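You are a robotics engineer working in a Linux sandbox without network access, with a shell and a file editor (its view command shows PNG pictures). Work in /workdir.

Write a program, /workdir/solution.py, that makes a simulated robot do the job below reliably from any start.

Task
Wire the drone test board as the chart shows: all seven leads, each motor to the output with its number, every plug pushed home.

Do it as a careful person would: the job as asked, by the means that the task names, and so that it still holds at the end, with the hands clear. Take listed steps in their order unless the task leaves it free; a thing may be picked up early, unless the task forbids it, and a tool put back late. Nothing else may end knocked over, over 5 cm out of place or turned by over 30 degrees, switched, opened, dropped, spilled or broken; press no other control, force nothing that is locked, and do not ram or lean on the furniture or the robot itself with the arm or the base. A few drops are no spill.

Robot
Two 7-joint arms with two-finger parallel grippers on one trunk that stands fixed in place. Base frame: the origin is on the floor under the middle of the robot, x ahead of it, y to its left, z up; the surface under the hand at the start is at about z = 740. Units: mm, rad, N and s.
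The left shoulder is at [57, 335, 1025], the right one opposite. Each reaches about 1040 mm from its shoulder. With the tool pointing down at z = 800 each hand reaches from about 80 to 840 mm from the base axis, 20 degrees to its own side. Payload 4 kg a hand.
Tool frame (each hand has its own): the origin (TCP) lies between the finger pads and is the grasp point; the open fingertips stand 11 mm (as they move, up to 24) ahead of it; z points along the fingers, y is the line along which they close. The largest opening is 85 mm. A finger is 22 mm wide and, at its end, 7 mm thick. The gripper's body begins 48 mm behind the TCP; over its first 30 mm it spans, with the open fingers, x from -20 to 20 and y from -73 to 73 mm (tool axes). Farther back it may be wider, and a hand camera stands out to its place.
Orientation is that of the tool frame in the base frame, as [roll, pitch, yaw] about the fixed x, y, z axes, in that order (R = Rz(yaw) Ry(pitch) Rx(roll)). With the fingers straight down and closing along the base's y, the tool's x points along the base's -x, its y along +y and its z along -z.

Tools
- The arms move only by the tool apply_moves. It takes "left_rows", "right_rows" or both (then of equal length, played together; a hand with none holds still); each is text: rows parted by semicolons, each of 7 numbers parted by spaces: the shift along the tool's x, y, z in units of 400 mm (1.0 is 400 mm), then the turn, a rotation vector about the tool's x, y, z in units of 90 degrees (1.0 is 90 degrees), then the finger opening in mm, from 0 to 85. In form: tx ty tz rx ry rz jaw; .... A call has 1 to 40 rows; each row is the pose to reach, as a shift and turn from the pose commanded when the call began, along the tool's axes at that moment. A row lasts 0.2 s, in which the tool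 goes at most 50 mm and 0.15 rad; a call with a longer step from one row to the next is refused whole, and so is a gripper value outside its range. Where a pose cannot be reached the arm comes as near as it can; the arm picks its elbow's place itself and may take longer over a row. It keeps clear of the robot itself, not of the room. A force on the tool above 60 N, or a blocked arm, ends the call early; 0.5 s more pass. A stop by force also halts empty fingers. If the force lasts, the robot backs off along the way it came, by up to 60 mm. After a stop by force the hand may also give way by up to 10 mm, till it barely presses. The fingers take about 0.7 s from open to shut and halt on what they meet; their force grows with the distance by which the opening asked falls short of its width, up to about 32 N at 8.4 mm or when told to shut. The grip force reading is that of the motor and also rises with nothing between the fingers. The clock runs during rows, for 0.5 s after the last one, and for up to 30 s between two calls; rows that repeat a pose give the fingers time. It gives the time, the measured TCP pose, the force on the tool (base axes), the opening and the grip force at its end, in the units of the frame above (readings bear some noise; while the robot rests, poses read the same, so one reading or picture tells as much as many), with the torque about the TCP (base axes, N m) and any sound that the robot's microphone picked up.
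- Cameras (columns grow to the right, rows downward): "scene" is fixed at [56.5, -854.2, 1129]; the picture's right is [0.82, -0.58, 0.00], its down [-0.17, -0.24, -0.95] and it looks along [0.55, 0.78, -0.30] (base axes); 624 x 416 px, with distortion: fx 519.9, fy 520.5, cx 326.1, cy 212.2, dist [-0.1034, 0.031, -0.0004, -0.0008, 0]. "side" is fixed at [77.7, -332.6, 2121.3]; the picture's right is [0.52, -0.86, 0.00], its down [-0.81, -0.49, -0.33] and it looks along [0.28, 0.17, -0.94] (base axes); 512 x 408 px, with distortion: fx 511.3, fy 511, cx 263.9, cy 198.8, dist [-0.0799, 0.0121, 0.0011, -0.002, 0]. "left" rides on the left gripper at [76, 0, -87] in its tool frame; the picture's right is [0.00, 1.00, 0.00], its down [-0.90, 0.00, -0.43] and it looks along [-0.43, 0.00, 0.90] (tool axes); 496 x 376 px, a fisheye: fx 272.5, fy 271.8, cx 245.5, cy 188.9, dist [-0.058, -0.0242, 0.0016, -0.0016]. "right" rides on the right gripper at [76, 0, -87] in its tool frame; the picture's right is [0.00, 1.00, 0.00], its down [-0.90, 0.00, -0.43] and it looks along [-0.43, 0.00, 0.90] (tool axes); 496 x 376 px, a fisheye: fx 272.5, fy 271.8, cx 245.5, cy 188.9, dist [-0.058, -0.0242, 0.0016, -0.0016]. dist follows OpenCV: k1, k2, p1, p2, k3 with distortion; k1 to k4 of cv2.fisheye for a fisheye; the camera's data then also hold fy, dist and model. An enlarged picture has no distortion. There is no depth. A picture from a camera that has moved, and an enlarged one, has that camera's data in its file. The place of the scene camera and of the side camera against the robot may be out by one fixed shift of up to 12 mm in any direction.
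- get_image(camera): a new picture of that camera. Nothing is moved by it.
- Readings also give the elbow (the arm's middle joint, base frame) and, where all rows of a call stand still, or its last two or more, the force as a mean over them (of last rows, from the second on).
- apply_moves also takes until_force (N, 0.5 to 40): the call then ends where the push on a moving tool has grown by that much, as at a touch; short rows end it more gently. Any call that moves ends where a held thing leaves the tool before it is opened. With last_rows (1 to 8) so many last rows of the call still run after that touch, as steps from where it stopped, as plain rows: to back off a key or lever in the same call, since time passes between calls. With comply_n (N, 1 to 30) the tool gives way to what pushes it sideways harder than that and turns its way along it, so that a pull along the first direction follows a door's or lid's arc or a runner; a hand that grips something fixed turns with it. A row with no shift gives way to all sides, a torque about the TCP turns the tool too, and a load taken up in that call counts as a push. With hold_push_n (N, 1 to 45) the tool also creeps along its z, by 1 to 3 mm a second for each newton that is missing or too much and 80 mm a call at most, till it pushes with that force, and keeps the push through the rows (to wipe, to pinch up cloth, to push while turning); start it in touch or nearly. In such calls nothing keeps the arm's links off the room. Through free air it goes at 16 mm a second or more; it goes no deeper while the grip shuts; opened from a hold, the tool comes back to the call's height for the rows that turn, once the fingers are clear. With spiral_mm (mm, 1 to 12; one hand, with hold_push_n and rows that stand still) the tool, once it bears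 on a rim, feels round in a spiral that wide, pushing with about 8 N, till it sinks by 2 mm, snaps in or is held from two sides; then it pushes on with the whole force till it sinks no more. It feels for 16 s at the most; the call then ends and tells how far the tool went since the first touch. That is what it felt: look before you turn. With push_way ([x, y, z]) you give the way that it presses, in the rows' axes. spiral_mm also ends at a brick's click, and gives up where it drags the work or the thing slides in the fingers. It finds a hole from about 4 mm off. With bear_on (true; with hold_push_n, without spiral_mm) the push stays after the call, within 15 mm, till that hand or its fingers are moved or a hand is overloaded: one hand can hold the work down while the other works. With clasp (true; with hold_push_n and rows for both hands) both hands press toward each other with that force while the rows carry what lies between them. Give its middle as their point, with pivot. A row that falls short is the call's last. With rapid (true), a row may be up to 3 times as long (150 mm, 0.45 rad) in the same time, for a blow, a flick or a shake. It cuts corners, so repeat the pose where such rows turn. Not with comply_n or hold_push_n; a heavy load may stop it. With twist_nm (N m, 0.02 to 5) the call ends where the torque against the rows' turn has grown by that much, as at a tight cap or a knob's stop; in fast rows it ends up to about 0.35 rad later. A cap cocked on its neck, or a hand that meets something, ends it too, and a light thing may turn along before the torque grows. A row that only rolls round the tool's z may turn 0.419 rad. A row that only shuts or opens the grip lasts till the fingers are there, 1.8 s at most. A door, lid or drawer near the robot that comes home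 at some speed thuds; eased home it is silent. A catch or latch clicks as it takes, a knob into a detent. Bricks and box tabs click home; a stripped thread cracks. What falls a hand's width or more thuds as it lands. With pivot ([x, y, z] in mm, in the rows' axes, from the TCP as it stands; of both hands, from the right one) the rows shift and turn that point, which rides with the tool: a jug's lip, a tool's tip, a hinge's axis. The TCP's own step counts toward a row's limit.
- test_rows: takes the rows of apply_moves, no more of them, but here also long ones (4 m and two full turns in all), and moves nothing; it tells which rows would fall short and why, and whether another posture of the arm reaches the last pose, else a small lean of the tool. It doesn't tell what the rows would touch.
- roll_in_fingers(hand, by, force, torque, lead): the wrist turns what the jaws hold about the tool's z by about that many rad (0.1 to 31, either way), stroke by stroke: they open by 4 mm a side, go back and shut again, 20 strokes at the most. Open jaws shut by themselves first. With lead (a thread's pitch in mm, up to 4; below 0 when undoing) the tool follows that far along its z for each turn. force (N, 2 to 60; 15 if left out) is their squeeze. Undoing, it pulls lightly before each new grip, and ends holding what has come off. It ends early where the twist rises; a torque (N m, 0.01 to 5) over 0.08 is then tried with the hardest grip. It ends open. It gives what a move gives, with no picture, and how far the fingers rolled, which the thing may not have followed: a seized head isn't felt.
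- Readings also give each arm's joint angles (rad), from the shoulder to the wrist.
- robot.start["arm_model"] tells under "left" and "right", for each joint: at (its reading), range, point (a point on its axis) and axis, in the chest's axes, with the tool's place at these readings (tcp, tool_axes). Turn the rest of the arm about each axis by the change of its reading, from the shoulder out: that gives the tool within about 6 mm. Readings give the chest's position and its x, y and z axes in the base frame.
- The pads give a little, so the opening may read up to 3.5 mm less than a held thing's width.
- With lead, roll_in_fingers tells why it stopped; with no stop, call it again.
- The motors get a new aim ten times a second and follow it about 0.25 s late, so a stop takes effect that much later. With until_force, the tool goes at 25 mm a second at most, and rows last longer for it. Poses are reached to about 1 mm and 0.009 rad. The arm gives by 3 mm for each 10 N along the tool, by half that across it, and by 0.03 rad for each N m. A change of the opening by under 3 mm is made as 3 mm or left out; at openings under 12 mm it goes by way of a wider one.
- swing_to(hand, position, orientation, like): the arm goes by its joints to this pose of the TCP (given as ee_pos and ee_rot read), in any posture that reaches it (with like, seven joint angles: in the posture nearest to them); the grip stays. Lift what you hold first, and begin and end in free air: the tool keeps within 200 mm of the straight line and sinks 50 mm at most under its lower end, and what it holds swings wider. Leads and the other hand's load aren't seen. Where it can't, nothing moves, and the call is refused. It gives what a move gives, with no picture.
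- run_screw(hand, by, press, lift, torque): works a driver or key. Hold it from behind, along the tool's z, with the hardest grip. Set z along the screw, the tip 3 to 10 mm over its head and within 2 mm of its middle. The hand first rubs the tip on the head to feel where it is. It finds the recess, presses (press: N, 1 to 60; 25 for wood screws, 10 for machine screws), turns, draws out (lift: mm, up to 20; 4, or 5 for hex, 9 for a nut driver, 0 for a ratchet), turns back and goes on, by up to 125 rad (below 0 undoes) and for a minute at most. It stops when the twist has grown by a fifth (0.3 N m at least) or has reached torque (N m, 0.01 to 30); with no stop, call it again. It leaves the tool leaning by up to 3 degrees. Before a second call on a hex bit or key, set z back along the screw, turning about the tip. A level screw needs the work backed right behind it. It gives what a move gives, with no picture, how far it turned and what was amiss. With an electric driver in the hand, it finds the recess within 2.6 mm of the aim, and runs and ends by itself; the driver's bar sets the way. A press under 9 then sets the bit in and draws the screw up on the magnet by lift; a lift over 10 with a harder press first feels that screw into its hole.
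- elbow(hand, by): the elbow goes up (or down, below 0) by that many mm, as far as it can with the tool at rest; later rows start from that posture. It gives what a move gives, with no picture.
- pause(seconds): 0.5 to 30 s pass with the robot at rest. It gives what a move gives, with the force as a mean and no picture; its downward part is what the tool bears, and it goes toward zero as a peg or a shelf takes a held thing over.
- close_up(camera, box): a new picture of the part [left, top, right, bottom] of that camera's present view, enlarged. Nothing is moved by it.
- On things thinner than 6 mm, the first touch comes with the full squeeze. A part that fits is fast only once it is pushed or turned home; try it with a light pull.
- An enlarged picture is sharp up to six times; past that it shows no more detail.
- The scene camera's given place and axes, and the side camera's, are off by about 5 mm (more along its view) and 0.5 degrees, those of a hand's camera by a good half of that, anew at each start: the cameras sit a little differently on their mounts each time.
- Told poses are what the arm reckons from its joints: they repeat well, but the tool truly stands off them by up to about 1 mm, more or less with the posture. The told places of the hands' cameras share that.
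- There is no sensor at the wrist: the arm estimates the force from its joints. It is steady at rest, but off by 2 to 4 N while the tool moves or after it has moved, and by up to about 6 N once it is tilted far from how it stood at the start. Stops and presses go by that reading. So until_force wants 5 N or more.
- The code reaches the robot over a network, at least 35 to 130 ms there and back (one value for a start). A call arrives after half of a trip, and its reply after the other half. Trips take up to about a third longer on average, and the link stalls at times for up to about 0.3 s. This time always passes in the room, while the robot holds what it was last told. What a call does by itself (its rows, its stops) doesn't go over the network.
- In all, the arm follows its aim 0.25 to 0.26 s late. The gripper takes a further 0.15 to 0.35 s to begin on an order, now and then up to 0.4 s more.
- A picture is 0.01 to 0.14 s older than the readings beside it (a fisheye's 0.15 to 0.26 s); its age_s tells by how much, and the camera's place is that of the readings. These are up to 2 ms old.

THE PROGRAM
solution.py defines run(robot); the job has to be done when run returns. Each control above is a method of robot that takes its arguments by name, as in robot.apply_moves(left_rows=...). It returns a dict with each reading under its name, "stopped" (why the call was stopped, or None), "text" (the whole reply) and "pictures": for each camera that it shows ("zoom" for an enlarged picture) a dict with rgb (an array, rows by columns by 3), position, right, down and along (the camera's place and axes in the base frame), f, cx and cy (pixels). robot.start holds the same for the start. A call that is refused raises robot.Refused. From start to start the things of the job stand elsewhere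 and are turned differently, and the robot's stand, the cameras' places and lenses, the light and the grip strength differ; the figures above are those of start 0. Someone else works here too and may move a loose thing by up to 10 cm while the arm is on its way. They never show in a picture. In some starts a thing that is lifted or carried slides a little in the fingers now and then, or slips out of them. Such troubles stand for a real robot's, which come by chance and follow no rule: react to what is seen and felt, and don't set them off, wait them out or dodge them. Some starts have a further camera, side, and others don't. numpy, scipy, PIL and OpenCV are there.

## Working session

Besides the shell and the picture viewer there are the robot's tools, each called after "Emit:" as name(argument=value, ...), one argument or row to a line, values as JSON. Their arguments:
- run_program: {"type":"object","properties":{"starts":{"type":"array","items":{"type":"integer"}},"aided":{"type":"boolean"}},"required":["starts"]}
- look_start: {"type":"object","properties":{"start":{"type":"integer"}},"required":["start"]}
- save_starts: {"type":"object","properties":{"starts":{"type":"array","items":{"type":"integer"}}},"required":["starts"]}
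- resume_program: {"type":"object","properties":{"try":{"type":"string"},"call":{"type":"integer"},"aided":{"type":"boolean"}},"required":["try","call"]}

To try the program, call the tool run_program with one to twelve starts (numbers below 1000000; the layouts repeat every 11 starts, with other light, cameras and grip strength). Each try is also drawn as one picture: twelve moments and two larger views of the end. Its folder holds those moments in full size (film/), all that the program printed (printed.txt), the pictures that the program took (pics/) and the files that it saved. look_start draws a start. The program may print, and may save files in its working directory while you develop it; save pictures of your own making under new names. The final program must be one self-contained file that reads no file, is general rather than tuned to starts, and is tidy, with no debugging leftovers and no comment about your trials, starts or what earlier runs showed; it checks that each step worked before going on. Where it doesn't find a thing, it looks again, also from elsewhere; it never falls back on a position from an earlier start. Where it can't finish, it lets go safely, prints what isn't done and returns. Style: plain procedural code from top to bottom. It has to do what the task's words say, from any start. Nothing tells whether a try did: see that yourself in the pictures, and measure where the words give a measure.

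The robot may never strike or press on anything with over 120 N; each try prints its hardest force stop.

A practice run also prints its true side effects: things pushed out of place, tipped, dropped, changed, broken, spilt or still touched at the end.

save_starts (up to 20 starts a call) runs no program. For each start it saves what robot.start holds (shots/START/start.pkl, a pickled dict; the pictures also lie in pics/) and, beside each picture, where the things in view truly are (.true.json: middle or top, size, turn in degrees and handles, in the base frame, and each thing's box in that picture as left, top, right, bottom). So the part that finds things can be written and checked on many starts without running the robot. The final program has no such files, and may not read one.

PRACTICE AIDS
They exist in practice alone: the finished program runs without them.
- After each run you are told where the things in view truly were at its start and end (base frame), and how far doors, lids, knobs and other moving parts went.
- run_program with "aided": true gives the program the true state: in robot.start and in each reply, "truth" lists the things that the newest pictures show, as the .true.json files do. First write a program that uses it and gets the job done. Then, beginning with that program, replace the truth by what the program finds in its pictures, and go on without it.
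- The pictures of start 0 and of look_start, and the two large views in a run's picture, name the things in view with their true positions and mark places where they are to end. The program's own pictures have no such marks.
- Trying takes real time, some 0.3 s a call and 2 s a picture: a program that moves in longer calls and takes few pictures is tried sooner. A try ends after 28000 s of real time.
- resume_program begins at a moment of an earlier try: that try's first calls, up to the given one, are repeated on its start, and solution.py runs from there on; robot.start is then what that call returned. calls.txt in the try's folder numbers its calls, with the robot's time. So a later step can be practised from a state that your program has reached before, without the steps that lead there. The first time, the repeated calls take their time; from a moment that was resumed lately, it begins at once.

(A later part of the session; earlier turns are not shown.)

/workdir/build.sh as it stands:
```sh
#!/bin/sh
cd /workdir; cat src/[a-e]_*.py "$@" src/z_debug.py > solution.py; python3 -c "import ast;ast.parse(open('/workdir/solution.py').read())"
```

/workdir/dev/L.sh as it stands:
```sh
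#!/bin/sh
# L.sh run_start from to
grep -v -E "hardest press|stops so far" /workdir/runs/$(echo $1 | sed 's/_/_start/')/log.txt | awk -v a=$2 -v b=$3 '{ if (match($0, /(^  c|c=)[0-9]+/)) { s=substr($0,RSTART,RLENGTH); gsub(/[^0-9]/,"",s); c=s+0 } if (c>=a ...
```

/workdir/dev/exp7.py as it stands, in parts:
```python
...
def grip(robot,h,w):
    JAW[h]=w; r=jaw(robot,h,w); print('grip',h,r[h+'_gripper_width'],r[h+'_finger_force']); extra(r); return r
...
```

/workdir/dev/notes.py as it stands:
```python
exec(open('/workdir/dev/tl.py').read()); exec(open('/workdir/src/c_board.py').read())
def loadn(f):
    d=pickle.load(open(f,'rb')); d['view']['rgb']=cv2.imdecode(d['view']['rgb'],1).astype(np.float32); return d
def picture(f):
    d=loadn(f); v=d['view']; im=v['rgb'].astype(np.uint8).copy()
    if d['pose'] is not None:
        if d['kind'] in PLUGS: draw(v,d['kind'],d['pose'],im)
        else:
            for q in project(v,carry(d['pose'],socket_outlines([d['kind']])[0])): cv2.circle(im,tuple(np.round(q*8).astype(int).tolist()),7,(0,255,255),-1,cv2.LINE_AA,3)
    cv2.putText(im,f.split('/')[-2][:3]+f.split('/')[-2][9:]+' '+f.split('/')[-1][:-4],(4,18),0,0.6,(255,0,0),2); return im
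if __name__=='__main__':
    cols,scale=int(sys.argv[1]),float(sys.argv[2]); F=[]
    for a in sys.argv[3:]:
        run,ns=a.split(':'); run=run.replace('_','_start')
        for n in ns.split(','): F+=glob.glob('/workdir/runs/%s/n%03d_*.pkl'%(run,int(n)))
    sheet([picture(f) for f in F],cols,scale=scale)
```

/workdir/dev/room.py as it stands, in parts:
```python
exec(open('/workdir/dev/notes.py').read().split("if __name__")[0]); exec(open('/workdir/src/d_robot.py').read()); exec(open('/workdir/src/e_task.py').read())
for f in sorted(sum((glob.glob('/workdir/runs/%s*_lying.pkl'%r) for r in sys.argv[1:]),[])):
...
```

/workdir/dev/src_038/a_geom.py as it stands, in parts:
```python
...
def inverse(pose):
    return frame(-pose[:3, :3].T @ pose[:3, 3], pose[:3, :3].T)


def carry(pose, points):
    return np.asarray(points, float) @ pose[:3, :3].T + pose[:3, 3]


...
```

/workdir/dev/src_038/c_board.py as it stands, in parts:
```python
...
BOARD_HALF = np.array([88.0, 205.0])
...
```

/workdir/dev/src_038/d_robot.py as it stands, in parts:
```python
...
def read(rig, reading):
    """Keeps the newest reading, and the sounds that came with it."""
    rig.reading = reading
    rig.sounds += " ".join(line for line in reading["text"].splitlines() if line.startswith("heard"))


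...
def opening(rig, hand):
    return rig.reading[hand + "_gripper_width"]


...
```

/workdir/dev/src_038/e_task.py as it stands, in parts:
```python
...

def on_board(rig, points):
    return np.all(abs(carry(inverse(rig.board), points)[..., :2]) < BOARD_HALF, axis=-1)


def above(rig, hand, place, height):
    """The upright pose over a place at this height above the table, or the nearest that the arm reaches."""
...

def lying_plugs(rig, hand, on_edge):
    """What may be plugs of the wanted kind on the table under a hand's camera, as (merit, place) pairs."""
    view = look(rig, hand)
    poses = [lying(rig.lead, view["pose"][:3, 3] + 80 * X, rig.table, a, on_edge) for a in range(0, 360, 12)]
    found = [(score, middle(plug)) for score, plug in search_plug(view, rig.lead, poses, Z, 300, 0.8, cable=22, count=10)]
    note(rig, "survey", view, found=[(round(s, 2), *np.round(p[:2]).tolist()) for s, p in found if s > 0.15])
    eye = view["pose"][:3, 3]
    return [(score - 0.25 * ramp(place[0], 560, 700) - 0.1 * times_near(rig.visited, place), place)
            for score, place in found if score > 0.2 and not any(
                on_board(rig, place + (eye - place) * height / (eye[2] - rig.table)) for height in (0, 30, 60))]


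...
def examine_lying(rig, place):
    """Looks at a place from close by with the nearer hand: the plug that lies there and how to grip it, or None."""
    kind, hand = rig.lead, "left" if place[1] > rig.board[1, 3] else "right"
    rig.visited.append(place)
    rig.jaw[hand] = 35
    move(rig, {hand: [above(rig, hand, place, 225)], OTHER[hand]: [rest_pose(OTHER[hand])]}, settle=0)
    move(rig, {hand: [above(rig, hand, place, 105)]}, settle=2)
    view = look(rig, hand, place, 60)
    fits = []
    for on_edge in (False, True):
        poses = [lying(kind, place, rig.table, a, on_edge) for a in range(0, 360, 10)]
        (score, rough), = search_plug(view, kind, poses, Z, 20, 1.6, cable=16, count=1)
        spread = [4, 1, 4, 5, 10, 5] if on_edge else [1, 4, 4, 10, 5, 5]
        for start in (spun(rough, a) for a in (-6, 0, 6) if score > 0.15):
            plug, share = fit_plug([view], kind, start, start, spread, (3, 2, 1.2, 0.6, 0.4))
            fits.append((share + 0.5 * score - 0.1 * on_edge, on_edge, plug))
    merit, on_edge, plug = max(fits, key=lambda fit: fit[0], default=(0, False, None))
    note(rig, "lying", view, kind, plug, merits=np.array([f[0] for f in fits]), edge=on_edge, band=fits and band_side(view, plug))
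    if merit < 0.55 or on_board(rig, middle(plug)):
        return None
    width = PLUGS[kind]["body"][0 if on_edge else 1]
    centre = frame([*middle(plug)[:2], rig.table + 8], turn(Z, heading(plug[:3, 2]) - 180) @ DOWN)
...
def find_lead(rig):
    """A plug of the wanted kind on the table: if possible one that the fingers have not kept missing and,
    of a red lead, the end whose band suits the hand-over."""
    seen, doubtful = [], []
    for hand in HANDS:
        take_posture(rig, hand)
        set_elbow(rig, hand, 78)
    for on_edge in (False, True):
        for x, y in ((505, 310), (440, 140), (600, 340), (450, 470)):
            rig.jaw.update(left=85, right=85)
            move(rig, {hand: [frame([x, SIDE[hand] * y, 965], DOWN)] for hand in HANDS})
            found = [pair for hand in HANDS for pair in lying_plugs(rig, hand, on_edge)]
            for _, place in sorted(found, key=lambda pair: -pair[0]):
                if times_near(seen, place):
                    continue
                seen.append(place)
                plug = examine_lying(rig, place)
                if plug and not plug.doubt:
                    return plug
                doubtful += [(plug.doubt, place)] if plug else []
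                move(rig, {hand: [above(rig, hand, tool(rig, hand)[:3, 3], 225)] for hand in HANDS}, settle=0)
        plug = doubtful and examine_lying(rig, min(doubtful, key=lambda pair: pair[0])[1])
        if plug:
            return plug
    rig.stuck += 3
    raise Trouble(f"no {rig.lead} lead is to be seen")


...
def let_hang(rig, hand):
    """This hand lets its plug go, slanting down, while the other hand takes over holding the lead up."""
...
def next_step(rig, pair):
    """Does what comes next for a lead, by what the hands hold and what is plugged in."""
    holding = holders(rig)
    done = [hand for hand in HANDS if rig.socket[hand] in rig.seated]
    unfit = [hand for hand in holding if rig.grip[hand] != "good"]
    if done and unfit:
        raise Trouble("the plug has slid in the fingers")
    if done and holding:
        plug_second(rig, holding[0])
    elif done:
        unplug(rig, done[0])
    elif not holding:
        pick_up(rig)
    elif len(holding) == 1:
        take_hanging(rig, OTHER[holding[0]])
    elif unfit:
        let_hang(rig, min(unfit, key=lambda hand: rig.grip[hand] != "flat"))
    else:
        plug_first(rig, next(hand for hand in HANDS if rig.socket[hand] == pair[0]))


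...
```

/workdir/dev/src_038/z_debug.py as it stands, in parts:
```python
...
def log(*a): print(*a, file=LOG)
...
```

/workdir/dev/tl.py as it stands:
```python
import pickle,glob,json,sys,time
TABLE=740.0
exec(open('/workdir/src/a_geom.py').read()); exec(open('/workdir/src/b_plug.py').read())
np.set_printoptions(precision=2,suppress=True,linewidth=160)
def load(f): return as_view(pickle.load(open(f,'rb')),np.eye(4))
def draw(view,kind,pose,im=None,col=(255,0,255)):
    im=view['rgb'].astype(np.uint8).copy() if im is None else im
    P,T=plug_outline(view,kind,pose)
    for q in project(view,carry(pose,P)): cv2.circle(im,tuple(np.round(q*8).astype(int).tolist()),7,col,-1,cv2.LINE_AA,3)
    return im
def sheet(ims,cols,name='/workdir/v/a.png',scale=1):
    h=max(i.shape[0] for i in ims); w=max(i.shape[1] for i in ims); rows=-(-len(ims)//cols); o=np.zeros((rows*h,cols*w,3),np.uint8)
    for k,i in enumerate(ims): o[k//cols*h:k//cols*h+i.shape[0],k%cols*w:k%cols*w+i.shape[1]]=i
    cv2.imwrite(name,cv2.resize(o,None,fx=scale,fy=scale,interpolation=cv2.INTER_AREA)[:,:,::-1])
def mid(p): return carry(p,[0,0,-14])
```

```bash
cd /workdir; dev/L.sh 038_132 699 716 400 | grep -v inspect | head -3; grep "c700 \|c703 \|c705 " runs/038_start132/log.txt | cut -c1-260; dev/L.sh 038_132 722 812 170 | grep -v "elbow\|push tip\|pause" | head -90; python3 dev/notes.py 4 0.6 038_132:189,193,194,195
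```

```text
n194 t=1198.5 c=699 held blue across at [455.5 23.9 826.5] axis [0.01 -0.02 -1. ] yaw -109 share=0.82 moved=[-0.1 0.9 0.2 -0.4 -0.4 0. ] grip=[-0.3 0.9 0.2 -0.4 -0.6 0. ]
 c700 t=1205.0 l [454.3 -52.9 1145.6] q=[2.1 1.2 -0.9 0.3] sw=88 w=3.1 | r [454.3 -92.2 969.1] q=[1.9 -2.4 -0.7 0.6] sw=77 w=14.8
 >> stopped in row 26 (left hand): the arm was blocked; the commanded pose is now the measured one
  c700 t=1205.0 apply  l [ 454.3  -52.9 1145.6] q=[ 2.1  1.2 -0.9  0.3] sw=88 F=[3.8, -6.5, -15.4] w=3.1 | r [454.3 -92.2 969.1] q=[ 1.9 -2.4 -0.7  0.6] sw=77 F=[-0.5, -0.3, 11.6] w=14.8
  c703 t=1213.2 apply  l [460.4  92.5 945.8] q=[ 1.8 -2.2 -1.1  0.3] sw=80 F=[0.0, -2.7, 0.1] w=3.1 | r [455.5 -98.4 928.1] q=[ 1.9 -2.4 -0.9  0.5] sw=64 F=[0.0, 0.4, 1.6] w=14.8
  c705 t=1220.2 apply  l [ 449.1  -58.1 1141.9] q=[ 2.2  1.2 -0.8  0.3] sw=89 F=[2.9, -3.9, -15.5] w=2.7 | r [453.3 -92.7 965.9] q=[ 1.9 -2.4 -0.7  0.6] sw=76 F=[-0.6, -0.9, 12.3] w=14.8
 c723 t=1280.5 r [715.3 -466. 785.8] q=[0.8 -1.9 -1.5 2.7] sw=73 w=14.8
 c724 t=1281.9 r [715.6 -465.5 786. ] q=[0.8 -1.9 -1.5 2.7] sw=73 w=34.7
 c725 t=1283.9 r [704.3 -462.5 991.2] q=[0.5 -1.9 -1.9 2.9] sw=75 w=34.7
 c726 t=1287.2 r [703.9 -463.8 990.8] q=[0.5 -2. -1.8 1.2] sw=69 w=34.7
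 c727 t=1290.2 r [505.1 -308.5 965.5] q=[1.6 -2.5 -1.3 -0.6] sw=38 w=34.7
 c730 t=1295.4 l [505.1 310. 965.3] q=[1.6 -2.1 -1.7 -1. ] sw=78 w=84.6 | r [503.4 -309.3 966.5] q=[1.6 -2.1 -1.7 -1. ] sw=76 w=85.0
n195 t=1295.4 c=731 survey None found=[]
n196 t=1295.4 c=732 survey None found=[(0.67, 511.0, -408.0), (0.17, 616.0, -497.0), (0.16, 635.0, -493.0)]
 c733 t=1298.1 l [505.8 310.6 965.5] q=[1.6 -2.1 -1.7 -1. ] sw=78 w=84.6 | r [510.1 -408.2 965.1] q=[1.6 -2.1 -1.7 -0.8] sw=80 w=35.1
 c734 t=1300.1 r [509.8 -408. 846. ] q=[1.7 -1.9 -1.5 -0.8] sw=79 w=35.1
n197 t=1300.1 c=735 lying blue at [511.3 -405.9 748.8] axis [-0. 1. -0.04] yaw -89 merits=[1.17 1.17 1.11 0.84 0.83 0.84] edge=False band=0.01
t=1300.1 c=735 room crowded=0.0 shift=(0, 0)
 c736 t=1304.3 r [510.9 -404.7 782.2] q=[1.8 -1.9 -1.3 -2.4] sw=66 w=27.3
 c737 t=1306.1 {'until_force': 8} r [510.8 -405.5 765.4] q=[1.8 -1.9 -1.2 -2.4] sw=66 w=27.3
 c738 t=1307.5 r [510.9 -405.5 765.6] q=[1.8 -1.9 -1.2 -2.4] sw=65 w=18.7
 c739 t=1310.6 r [509. -516.2 1094.9] q=[1.1 -2.3 -1.8 -1.8] sw=66 w=18.7
 c740 t=1312.0 r [539.4 -569. 1090.3] q=[0.9 -2.2 -1.9 -1.6] sw=64 w=18.7
 c742 t=1316.7 r [539. -569.1 1090.6] q=[0.9 -2.2 -1.9 -0.1] sw=66 w=18.7
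 c744 t=1322.4 r [449. -389.8 1091. ] q=[1.5 -2.5 -1.7 1. ] sw=56 w=18.7
 c745 t=1326.8 l [465. 108.2 964.7] q=[1.7 -2. -1.6 0.5] sw=112 w=84.6 | r [536.6 -2.5 1085.4] q=[0.7 -2.1 -1.9 1.8] sw=70 w=18.7
n198 t=1333.4 c=749 hanging blue across at [454.5 -24.3 843.1] axis [0.36 0.68 -0.64] yaw -109 swing=0.0 score=0.66
 c751 t=1339.0 l [425.4 108.5 964.5] q=[2. -2.2 -0.9 0. ] sw=71 w=84.6
n199 t=1339.0 c=752 wide None 
n200 t=1339.0 c=753 second blue across at [454.6 -16.7 850.3] axis [0.24 -0.17 -0.96] yaw -90 share=0.89
t=1339.0 c=753 pose away=-0.23 ahead=9.41 aside=-13.99
 c755 t=1348.6 l [442.7 29.4 904.7] q=[2.1 -1.5 -0.9 -0.1] sw=90 w=60.1
n201 t=1348.6 c=756 closer blue across at [454.8 -16.1 850.4] axis [0.24 -0.17 -0.96] yaw -90 share=0.89
 c757 t=1350.5 l [451.1 -6.6 864.7] q=[2.1 -1.4 -0.9 -0.2] sw=88 w=60.1
 c758 t=1352.7 l [451.1 -6.4 864.9] q=[2.1 -1.4 -0.9 -0.2] sw=89 w=12.1
n202 t=1352.7 c=759 held blue across at [455.4 -15.9 850. ] axis [0.24 -0.17 -0.96] yaw -90 share=0.89 moved=[0.1 0.8 0.8 -0. 0. -0. ] grip=[0.2 0.8 0.8 -0. 0.1 -0. ]
 c760 t=1358.5 l [471.1 -30.6 1180.2] q=[2.1 1.2 -1. 0.2] sw=85 w=12.1 | r [449.3 -94.6 945.3] q=[2. -2.4 -0.7 0.6] sw=75 w=18.7
 c761 t=1360.3 r [449.4 -94.7 945.4] q=[2. -2.4 -0.7 0.6] sw=75 w=60.5
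 c762 t=1361.7 r [448.7 -143.5 995.8] q=[1.9 -2.5 -0.9 0.7] sw=80 w=60.5
 c763 t=1364.5 l [467.6 -20.6 1180.3] q=[2.2 1. -1.8 1.4] sw=97 w=12.1 | r [464.3 -109. 1045.1] q=[1.5 -2.5 -1.3 0.8] sw=77 w=85.0
n203 t=1371.1 c=767 hanging blue at [437.3 -22.4 896.9] axis [0.51 -0.57 -0.64] yaw -206 swing=0.0 score=0.62
 c768 t=1375.3 r [423.9 -107.6 1045. ] q=[1.9 -2.6 -0.9 0.3] sw=59 w=85.0
n204 t=1375.3 c=769 wide None 
n205 t=1375.3 c=770 second blue at [448.8 -60.1 930.6] axis [0.31 -0.02 -0.95] yaw -259 share=0.88
t=1375.3 c=770 pose away=-10.8 ahead=-4.36 aside=17.28
 c772 t=1384.3 r [433.6 -93.3 994.2] q=[2. -1.9 -1.2 0.3] sw=92 w=60.5
n206 t=1384.3 c=773 closer blue at [449.4 -60.3 930.5] axis [0.31 -0.02 -0.95] yaw -259 share=0.86
 c774 t=1386.3 r [444.7 -66. 946.6] q=[2. -1.8 -1.2 0.2] sw=89 w=60.1
 c775 t=1388.0 r [444.5 -66. 947. ] q=[2. -1.8 -1.2 0.2] sw=89 w=14.8
n207 t=1388.0 c=776 held blue at [449.7 -61.4 929.7] axis [0.29 0.03 -0.96] yaw -259 share=0.86 moved=[0.4 0.3 1.3 -0.1 -3.6 0. ] grip=[0.1 0.3 0.6 -0.1 -3.5 0. ]
 c777 t=1390.7 l [470.7 -30.7 1160.5] q=[2.1 1.2 -0.9 0.3] sw=92 w=12.1 | r [451.5 -80.2 964.3] q=[1.9 -1.9 -1.2 0.2] sw=93 w=14.8
 c778 t=1395.9 l [459.6 94.3 940. ] q=[1.8 -2.2 -1.1 0.3] sw=80 w=12.1 | r [458.8 -93.2 941. ] q=[1.8 -2. -1.2 0.2] sw=94 w=14.8
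 c779 t=1399.5 l [510.2 95.5 1010.2] q=[1.6 -2.3 -1.2 0.5] sw=83 w=12.1 | r [502. -88.1 1010.9] q=[1.8 -1.9 -1.3 -1.6] sw=46 w=15.2
n208 t=1399.5 c=780 held blue across at [510.8 88.6 992.7] axis [-0. 0. -1.] yaw -90 share=0.84 moved=[-0. 0.1 0.4 -0.2 -0.1 0. ] grip=[0.2 1. 1.2 -0.2 -0. -0. ]
n209 t=1401.4 c=782 held blue at [508.4 -88.4 992.4] axis [0.07 0.01 -1. ] yaw -0 share=0.9 moved=[0.1 -0.1 0.4 0.1 -0.4 -0. ] grip=[0.1 0.2 1. 0. -3.8 0. ]
 c783 t=1403.1 l [527.8 173.7 1011.2] q=[1.5 -2.3 -1.4 0.6] sw=88 w=12.1 | r [548.7 -3.2 1011.1] q=[1.5 -1.6 -1.7 -1.6] sw=77 w=15.2
 c784 t=1404.9 l [528.9 173.2 880.8] q=[1.7 -2.1 -1.2 0.6] sw=87 w=12.1 | r [548.1 -2.6 866.5] q=[1.7 -1.4 -1.6 -1.8] sw=77 w=15.2
 c785 t=1406.7 r [547.5 -2.8 834.1] q=[1.7 -1.3 -1.6 -1.8] sw=77 w=15.2
n210 t=1406.7 c=786 held blue at [552.9 -3. 815.9] axis [0.01 0. -1. ] yaw -0 share=0.84 moved=[-0.1 0.2 -0.2 -0.1 -0.7 -0. ] grip=[0. 0.5 0.8 -0. -4.5 -0. ]
n211 t=1406.7 c=786 socket LAN share=1.0 off=[-0.12 0.19 0.4 ]
 c787 t=1408.6 r [549.1 -3.5 823. ] q=[1.7 -1.3 -1.5 -1.8] sw=77 w=15.2
t=1408.6 c=787 above tip=[0.8 -0.49 0.93]
 c788 t=1409.6 r [549. -3.1 817.5] q=[1.7 -1.3 -1.5 -1.8] sw=77 w=14.8
 c789 t=1410.6 r [548.9 -2.7 815.4] q=[1.7 -1.3 -1.5 -1.8] sw=77 w=14.8
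 c790 t=1411.6 r [548.7 -2.6 815. ] q=[1.7 -1.3 -1.5 -1.8] sw=76 w=14.8
 c791 t=1412.6 r [549.1 -2.8 814.1] q=[1.7 -1.3 -1.5 -1.8] sw=76 w=14.8
 c792 t=1413.5 r [548.7 -2.6 813.2] q=[1.7 -1.3 -1.5 -1.8] sw=77 w=14.8
 c793 t=1414.5 r [548.6 -2.5 812.6] q=[1.7 -1.3 -1.5 -1.8] sw=77 w=14.8
 c794 t=1415.5 r [548.5 -2.8 812. ] q=[1.7 -1.3 -1.5 -1.8] sw=77 w=14.8
 c795 t=1416.5 r [548.1 -2.8 807.1] q=[1.7 -1.3 -1.5 -1.8] sw=77 w=14.8
 >> heard: snap
 c796 t=1417.5 r [547.9 -2.8 807.3] q=[1.7 -1.3 -1.5 -1.8] sw=77 w=14.8
t=1417.5 c=796 eased tip=[-0.17 0.4 -14.74] force=[0.6 0.4 1.1] grip=43.7
 c797 t=1418.7 r [547.8 -2.7 807.1] q=[1.7 -1.3 -1.5 -1.8] sw=77 w=28.9
 c798 t=1420.4 r [487.2 -2.2 972.6] q=[1.7 -1.6 -1.7 -1.8] sw=76 w=28.9
 c799 t=1423.0 r [505.5 -309.7 966.2] q=[1.6 -2. -1.7 -1. ] sw=82 w=28.9
t=1423.0 c=799 seated LAN 
 c800 t=1424.6 l [606.8 85.3 910.3] q=[1.3 -2.1 -1.2 0.7] sw=86 w=12.1
 c801 t=1426.7 l [607. 86.1 832.3] q=[1.4 -2. -1.1 0.7] sw=86 w=12.1
n212 t=1426.7 c=802 held blue across at [607.2 79.4 815. ] axis [-0.01 -0. -1. ] yaw -90 share=0.75 moved=[0. -0. 0.2 0.3 0.1 -0. ] grip=[0.2 0.9 1.4 0.1 0. -0. ]
n213 t=1426.7 c=802 socket SCANNER share=0.75 off=[-0.29 -0.2 0.88]
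 c803 t=1428.8 l [606.9 84.7 823.9] q=[1.4 -2. -1.1 0.7] sw=85 w=12.1
t=1428.8 c=803 above tip=[0.09 -0.46 2.26]
 c804 t=1429.8 l [606.8 85.2 816.7] q=[1.4 -2. -1.1 0.7] sw=85 w=12.1
 c805 t=1430.7 l [607.1 85. 813.9] q=[1.4 -2. -1.1 0.7] sw=85 w=12.1
 c806 t=1431.7 l [606.8 85.3 812.5] q=[1.4 -2. -1.1 0.7] sw=85 w=12.1
 c807 t=1432.7 l [606.8 85.2 808.2] q=[1.4 -2. -1.1 0.7] sw=86 w=12.1
 >> heard: snap
 c808 t=1433.7 l [606.8 85. 808.1] q=[1.4 -2. -1.1 0.7] sw=86 w=12.1
t=1433.7 c=808 eased tip=[-0.14 -0.17 -13.55] force=[-0.2 -0.3 1. ] grip=43.5
 c809 t=1434.9 l [606.8 85. 808. ] q=[1.4 -2. -1.1 0.7] sw=86 w=25.7
 c810 t=1436.7 l [606.3 154.6 968.8] q=[1.3 -2.2 -1.4 0.7] sw=88 w=25.7
 c811 t=1440.0 l [505.7 310.4 964.3] q=[1.6 -2.4 -1.4 -0.7] sw=49 w=25.7
t=1440.0 c=811 seated SCANNER 
 c812 t=1443.0 l [468.1 10.4 980.8] q=[1.8 -2. -1.1 -1.7] sw=31 w=25.7
```

```bash
cd /workdir; grep -B24 "seated MOTOR 2" runs/038_start134/log.txt | cut -c1-200; grep "name=MOTOR [24]" runs/038_start134/log.txt | cut -c1-150; grep -c pop runs/038_start134/log.txt; python3 - <<'E'
import re,glob
for f in sorted(glob.glob('/workdir/runs/03[678]_*/log.txt')):
    o=[]
    for l in open(f):
        m=re.search(r'eased tip=\[([^]]*)\]',l)
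        if m: z=float(m.group(1).split()[2])
        m=re.search(r'seated ((OUT|MOTOR) \d)',l)
        if m: o.append(z+9.7)
    print(f[14:26],' '.join('%.1f'%a for a in o))
E
```

```text
n103 t=738.1 c=430 socket MOTOR 2 share=0.92 off=[0.7  0.22 0.37]
  c431 t=740.0 apply  l [543.2  78.  817.9] q=[ 2.  -1.2 -1.6 -1.9] sw=78 F=[0.9, 0.0, -1.5] w=20.8
t=740.0 c=431 above tip=[0.02 0.46 1.43]
  c432 t=741.0 apply  l [541.8  77.7 813.6] q=[ 2.  -1.2 -1.6 -1.9] sw=79 F=[-2.2, 2.2, 8.3] w=20.8
t=741.0 c=432 push tip=[-1.54 -0.11 -2.9 ] force=[-3.1  2.2  9.8] tilt=[-0.38  0.22 -0.01]
  c433 t=757.7 apply {'hold_push_n': 12, 'spiral_mm': 4} l [539.   79.2 811.9] q=[ 2.1 -1.1 -1.5 -2.1] sw=73 F=[4.4, -12.2, 5.1] w=20.8
     >> the left tool went since the first touch: [-2.9, 1.5, -1.8]
t=757.7 c=433 spiral tip=[-1.35  0.   -3.89] force=[  3.5 -12.2   6.6]
  c434 t=758.6 apply  l [539.8  78.2 811.9] q=[ 2.  -1.1 -1.6 -2. ] sw=73 F=[-1.2, -8.0, 14.4] w=20.8
t=758.6 c=434 push tip=[-1.28 -0.05 -4.1 ] force=[-2.1 -8.  15.9] tilt=[ 2.1   4.32 -0.38]
  c435 t=759.6 apply  l [540.3  77.8 811.9] q=[ 2.  -1.2 -1.5 -2. ] sw=73 F=[-2.3, -3.4, 23.7] w=20.8
t=759.6 c=435 push tip=[-1.26  0.07 -4.23] force=[-3.2 -3.4 25.2] tilt=[ 0.74  3.26 -0.45]
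  c436 t=760.5 apply  l [540.5  77.8 811.5] q=[ 2.  -1.2 -1.5 -2. ] sw=73 F=[-3.8, -1.1, 28.4] w=20.8
t=760.5 c=436 push tip=[-1.53  0.15 -4.73] force=[-4.7 -1.1 29.9] tilt=[-0.05  2.57 -0.32]
  c437 t=761.5 apply  l [541.3  77.8 810.3] q=[ 2.  -1.2 -1.5 -2. ] sw=73 F=[-2.2, -0.4, 33.8] w=20.8
t=761.5 c=437 push tip=[-1.24  0.24 -6.05] force=[-3.1 -0.4 35.3] tilt=[-0.15  1.88 -0.38]
  c438 t=762.4 apply  l [541.9  78.1 806.5] q=[ 2.  -1.2 -1.5 -2. ] sw=74 F=[-2.5, -2.5, 34.7] w=20.8
     >> heard: snap
t=762.4 c=438 push tip=[-1.08  0.17 -9.93] force=[-3.4 -2.5 36.2] tilt=[-0.29  1.13 -0.36]
  c439 t=763.4 apply  l [541.9  78.1 806.6] q=[ 2.  -1.2 -1.5 -2. ] sw=74 F=[6.1, -11.5, 6.4] w=20.8
t=763.4 c=439 eased tip=[-1.16  0.24 -9.85] force=[  5.2 -11.5   7.9] grip=38.5
  c440 t=765.0 apply  l [542.   78.1 806.6] q=[ 2.  -1.2 -1.5 -2. ] sw=74 F=[1.7, 0.9, 0.0] w=34.6
  c441 t=766.9 apply  l [472.4  81.  960.8] q=[ 2.  -1.6 -1.7 -1.9] sw=72 F=[1.1, -0.3, -1.3] w=34.6
  c442 t=769.0 apply  l [504.1 309.9 964.6] q=[ 1.6 -2.  -1.7 -1. ] sw=82 F=[0.3, -0.2, -0.3] w=34.6
t=769.0 c=442 seated MOTOR 2 
n143 t=1034.0 c=600 inspect red at [549.5  79.  791. ] axis [ 0.03 -0.05 -1.  ] yaw -0 name=MOTOR 2 share=0.72
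n151 t=1038.8 c=609 inspect red at [549.4  78.7 790.2] axis [ 0.05 -0.03 -1.  ] yaw -0 name=MOTOR 2 share=0.81
n159 t=1043.3 c=618 inspect red at [549.6  78.9 790.6] axis [ 0.04 -0.04 -1.  ] yaw -0 name=MOTOR 2 share=0.62
n166 t=1051.8 c=629 inspect red at [ 548.7 -178.3  790.8] axis [-0.03  0.01 -1.  ] yaw 0 name=MOTOR 4 share=0.7
n174 t=1056.5 c=638 inspect red at [ 549.2 -177.9  790.7] axis [ 0.04 -0.04 -1.  ] yaw 0 name=MOTOR 4 share=0.78
n182 t=1061.1 c=647 inspect red at [ 549.1 -178.1  790.5] axis [ 0.01  0.01 -1.  ] yaw -1 name=MOTOR 4 share=0.77
0
036_start110 -0.2 1.2 1.9 -0.8 -1.1 2.0 -0.7 1.0 -0.8 1.7 -0.5 2.0 1.2 -0.5 1.8 -0.5 1.1 -0.6 -0.6 1.3
036_start111 -0.7 -1.0 -1.4 -0.6 -0.7 -1.3 -1.1
036_start112 -0.9 -0.8 -0.6 -0.4 -1.0 -0.7 -0.5 -0.7
036_start113 -1.4 0.9 0.9 -0.3 -0.4 0.5 0.7 -1.4
036_start114 -0.9 1.1 1.3 0.6 -0.7 -0.5 0.6 1.4 -0.2
036_start115 -0.2 0.9 0.9 -0.3 -0.2 0.6 0.9 0.2
036_start116 0.0 -1.0 -0.9 -0.2 -0.0 -0.5 -0.2 0.3
036_start117 -0.1 -0.2 -0.4 -0.8 -0.0 -0.2 0.0
036_start118 -0.3 0.7 0.8 -0.4 0.0 0.5 -0.1 -0.4
036_start119 -0.4 1.2 1.0 -0.8 -1.9 1.9 1.3 -1.1
036_start120 -1.4 -0.8 0.3 0.4 -0.3 -0.5 -0.6 0.3 -1.1
037_start121 -0.1 -0.5 -0.2 -0.4 -1.8 -0.3 -0.3 -0.4
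037_start122 -0.8 0.0 0.0 -0.3 -0.5 -0.0 -0.0 -0.3
037_start123 -0.2 0.2 -0.1 -0.1 -0.0 0.4 -0.1 -0.0
037_start124 -0.0 -0.3 -0.8 0.2 0.0 -0.2 -0.8 0.0
037_start125 -0.5 -0.6 -0.5 -0.3 -0.1 -0.4 -0.2 0.6
037_start126 1.8 -0.4 -0.3 -0.3 -0.7 -0.0 -0.2 -0.0
038_start127 -0.9 0.1 -0.0 -0.1 -0.2 0.0 -0.5 0.1
038_start128 -0.3 -0.2 -0.3 -0.3 -0.4 -0.7 -0.5 -0.2
038_start129 -0.4 -0.6 -0.5 -0.6 -0.1 0.0 -0.3 -0.0
038_start130 -0.2 -0.1 -0.2 -0.5 -0.8 -0.2
038_start131 0.2 -0.5 -0.3 -0.2 -0.4 -0.3 -0.1 -0.3
038_start132 -0.3 -0.4 -0.3 0.1 -0.3 -0.1 0.2 0.3
038_start133 -0.6 -0.2 -0.2 -0.3 -0.5 -0.2 -0.2 0.2
038_start134 -0.3 -0.3 -0.3 0.1 0.3 -0.3 -0.4 -0.2
038_start135 -0.6 -0.5 -0.6 0.1 -0.2 -0.2 -0.5 -0.1
038_start136 -0.1 -0.6 -0.5 0.3 -0.1 -0.2 -0.5 -0.3
```

```bash
cd /workdir; python3 - <<'E'
s=open('src/e_task.py').read()
s=s.replace('''def on_board(rig, points):
    return np.all(abs(carry(inverse(rig.board), points)[..., :2]) < BOARD_HALF, axis=-1)
''','''def on_board(rig, points):
    """Whether points lie on the board or behind it, where the chart stands."""
    x, y, _ = np.moveaxis(carry(inverse(rig.board), points), -1, 0)
    return (x > -BOARD_HALF[0]) & (abs(y) < BOARD_HALF[1])
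''')
s=s.replace('''def lying_plugs(rig, hand, on_edge):''','''def lying_plugs(rig, hand, on_edge, least):''')
s=s.replace('''for score, place in found if score > 0.2 and not any(''','''for score, place in found if score > least and not any(''')
s=s.replace('''    for on_edge in (False, True):
        for x, y in ((505, 310)''','''    for on_edge, least in ((False, 0.2), (True, 0.2), (False, 0.08)):
        for x, y in ((505, 310)''')
s=s.replace("lying_plugs(rig, hand, on_edge)]","lying_plugs(rig, hand, on_edge, least)]")
s=s.replace("for a in (-6, 0, 6) if score > 0.15)","for a in (-6, 0, 6) if score > 0.1)")
s=s.replace('''let_hang(rig, min(unfit, key=lambda hand: rig.grip[hand] != "flat"))''','''let_hang(rig, min(unfit, key=lambda hand: (opening(rig, hand) > 7, rig.grip[hand] != "flat")))''')
open('src/e_task.py','w').write(s)
E
grep -h -B3 "TROUBLE.*left the tool" runs/02[3-9]_*/log.txt runs/036_*11[1-9]/log.txt runs/036_*120/log.txt runs/03[78]_*/log.txt | grep TROUBLE | sed -E 's/.*\((left|right) hand\).*grip=/\1 /; s/ stuck.*//' | sort | uniq -c; ls -d runs/02[3-9]_* runs/036_* runs/03[78]_* | wc -l
```

```text
      1 left {'left': 'good', 'right': 'flat'}
     12 left {'left': 'good', 'right': 'good'}
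      1 right {'left': 'flat', 'right': 'good'}
      1 right {'left': 'good', 'right': 'flat'}
     12 right {'left': 'good', 'right': 'good'}
      1 right {'left': 'poor', 'right': 'good'}
      1 right {'left': None, 'right': 'flat'}
      1 t=1093.8 c=653 TROUBLE injected: the held thing left the tool grip={'left': None, 'right': 'good'}
      1 t=128.0 c=66 TROUBLE injected: the held thing left the tool grip={'left': 'good', 'right': 'good'}
      1 t=134.6 c=67 TROUBLE injected: the held thing left the tool grip={'left': 'good', 'right': 'good'}
      1 t=1548.2 c=819 TROUBLE injected: the held thing left the tool grip={'left': None, 'right': 'good'}
      1 t=160.1 c=83 TROUBLE injected: the held thing left the tool grip={'left': 'good', 'right': None}
      1 t=165.2 c=80 TROUBLE injected: the held thing left the tool grip={'left': 'good', 'right': 'good'}
      1 t=168.6 c=85 TROUBLE injected: the held thing left the tool grip={'left': 'good', 'right': None}
      1 t=176.2 c=83 TROUBLE injected: the held thing left the tool grip={'left': 'good', 'right': None}
      1 t=291.1 c=157 TROUBLE injected: the held thing left the tool grip={'left': 'flat', 'right': None}
      1 t=335.9 c=184 TROUBLE injected: the held thing left the tool grip={'left': None, 'right': 'flat'}
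      1 t=347.2 c=181 TROUBLE injected: the held thing left the tool grip={'left': 'flat', 'right': None}
      1 t=368.4 c=193 TROUBLE injected: the held thing left the tool grip={'left': None, 'right': 'flat'}
      1 t=477.7 c=269 TROUBLE injected: the held thing left the tool grip={'left': None, 'right': 'good'}
      1 t=480.9 c=251 TROUBLE injected: the held thing left the tool grip={'left': 'good', 'right': None}
      1 t=523.5 c=260 TROUBLE injected: the held thing left the tool grip={'left': 'flat', 'right': None}
      1 t=560.8 c=309 TROUBLE injected: the held thing left the tool grip={'left': 'good', 'right': None}
      1 t=598.2 c=337 TROUBLE injected: the held thing left the tool grip={'left': 'good', 'right': None}
      1 t=609.1 c=329 TROUBLE injected: the held thing left the tool grip={'left': None, 'right': 'flat'}
      1 t=637.8 c=346 TROUBLE injected: the held thing left the tool grip={'left': 'good', 'right': None}
      1 t=69.5 c=32 TROUBLE injected: the held thing left the tool grip={'left': 'flat', 'right': None}
      1 t=720.4 c=378 TROUBLE injected: the held thing left the tool grip={'left': 'flat', 'right': 'good'}
      1 t=73.0 c=32 TROUBLE injected: the held thing left the tool grip={'left': 'flat', 'right': None}
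      1 t=858.5 c=522 TROUBLE injected: the held thing left the tool grip={'left': None, 'right': 'good'}
54
```

```bash
cd /workdir; for f in runs/036_*11[1-9]/log.txt runs/036_*120/log.txt runs/03[78]_*/log.txt; do grep -B4 "TROUBLE.*left the tool" $f | grep "^  c" | awk -v r=${f:14:3} '{l[NR]=$0} END{}' ; python3 - $f <<'E'
import sys,re
L=open(sys.argv[1]).read().split('\n')
for i,l in enumerate(L):
    if 'TROUBLE' in l and 'left the tool' in l:
        cs=[x for x in L[max(0,i-9):i] if x.startswith('  c')][-2:]
        print(sys.argv[1][14:17],re.search(r'row \d+ \((\w)',l).group(0)[4:],re.search(r'grip=(.*) stuck',l).group(1).replace("'",'').replace('left','l').replace('right','r'),' => '.join(re.sub(r'\s+',' ',re.sub(r' q=.*?w=(?=[\d.]+( \||$))',' w',re.sub(r' F=\[[^]]*\]| sw=\S+| apply| t=\S+|\{.*\}','',c))) for c in cs[-1:]))
E
done
```

```text
111 5 (r {l: flat, r: good}  c361 l [ 446.9 124.5 1020.3] w20.8 | r [471.4 -13.6 908.4] w0.0
113 5 (r {l: good, r: good}  c147 l [465.1 94.2 962.7] w20.9 | r [465.6 -93.8 963.1] w0.0
116 6 (l {l: good, r: good}  c154 l [626.7 175.4 880.4] w0.0 | r [651.5 7. 868. ] w21.3
116 13 (r {l: poor, r: good}  c541 l [ 513.3 47.5 1012.3] w2.1 | r [ 514.3 -133.4 1011.2] w0.0
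116 6 (r {l: good, r: good}  c668 l [ 540.9 -72.4 1007.1] w16.9 | r [ 525.6 -250.6 1006.3] w0.0
116 6 (r {l: good, r: good}  c799 l [543.6 -95.6 859.6] w17.2 | r [ 528.4 -272.4 875.7] w0.0
119 9 (r {l: good, r: good}  c684 l [ 500.8 -37.4 1081. ] w11.9 | r [458.3 -92.4 941.6] w0.0
120 6 (r {l: None, r: flat}  c30 r [ 544.5 -354.3 881.8] w0.0
120 15 (l {l: good, r: good}  c81 l [ 503.1 87.9 1010.3] w0.0 | r [ 503. -87.2 1009.6] w21.1
121 5 (r {l: good, r: good}  c147 l [465.7 93.8 964.4] w20.8 | r [466.6 -95. 964.2] w0.0
123 10 (r {l: good, r: good}  c301 l [487.4 90.2 993.8] w21.1 | r [485.6 -89.3 995.9] w0.0
123 1 (l {l: good, r: good}  c410 r [608.5 5.5 863.6] w21.1
124 12 (l {l: good, r: good}  c147 l [ 495.2 89.5 1003.6] w0.0 | r [ 493.9 -89.6 1004. ] w21.1
124 10 (r {l: good, r: good}  c250 l [481.9 91.8 990.5] w13.1 | r [480.7 -92. 990.9] w0.0
124 10 (l {l: good, r: flat}  c410 l [496.5 -11.9 985.4] w0.0 | r [ 449. -167. 957.3] w20.8
125 13 (l {l: good, r: good}  c304 l [ 497.1 88. 1006.6] w0.0 | r [ 496.2 -87.5 1005.7] w21.2
125 5 (l {l: good, r: good}  c571 l [528.8 171. 903.2] w0.0 | r [546. -4.2 889.7] w15.1
127 8 (r {l: good, r: good}  c71 l [473.7 92.6 982.9] w21.2 | r [474.9 -94.7 984.4] w0.0
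127 12 (l {l: good, r: good}  c179 l [ 495.8 88.8 1003.6] w0.0 | r [ 496.6 -90.2 1004.3] w21.2
127 11 (l {l: good, r: good}  c445 l [490. 90.8 997.5] w0.0 | r [490.2 -92.1 998.4] w21.2
129 15 (l {l: good, r: good}  c382 l [ 503.9 88.4 1010. ] w0.0 | r [ 501.5 -87.9 1011.3] w21.2
129 10 (l {l: good, r: good}  c566 l [491.4 94.9 994.2] w0.0 | r [483.7 -91.3 995.6] w14.8
129 8 (r {l: good, r: good}  c591 l [478. 94.9 983.4] w12.0 | r [471.4 -92.7 983.4] w0.0
134 8 (r {l: good, r: good}  c223 l [470.4 92.8 981. ] w13.2 | r [472. -92.9 981.6] w0.0
```

```bash
cd /workdir; ./build.sh
```

```text
(no output)
```

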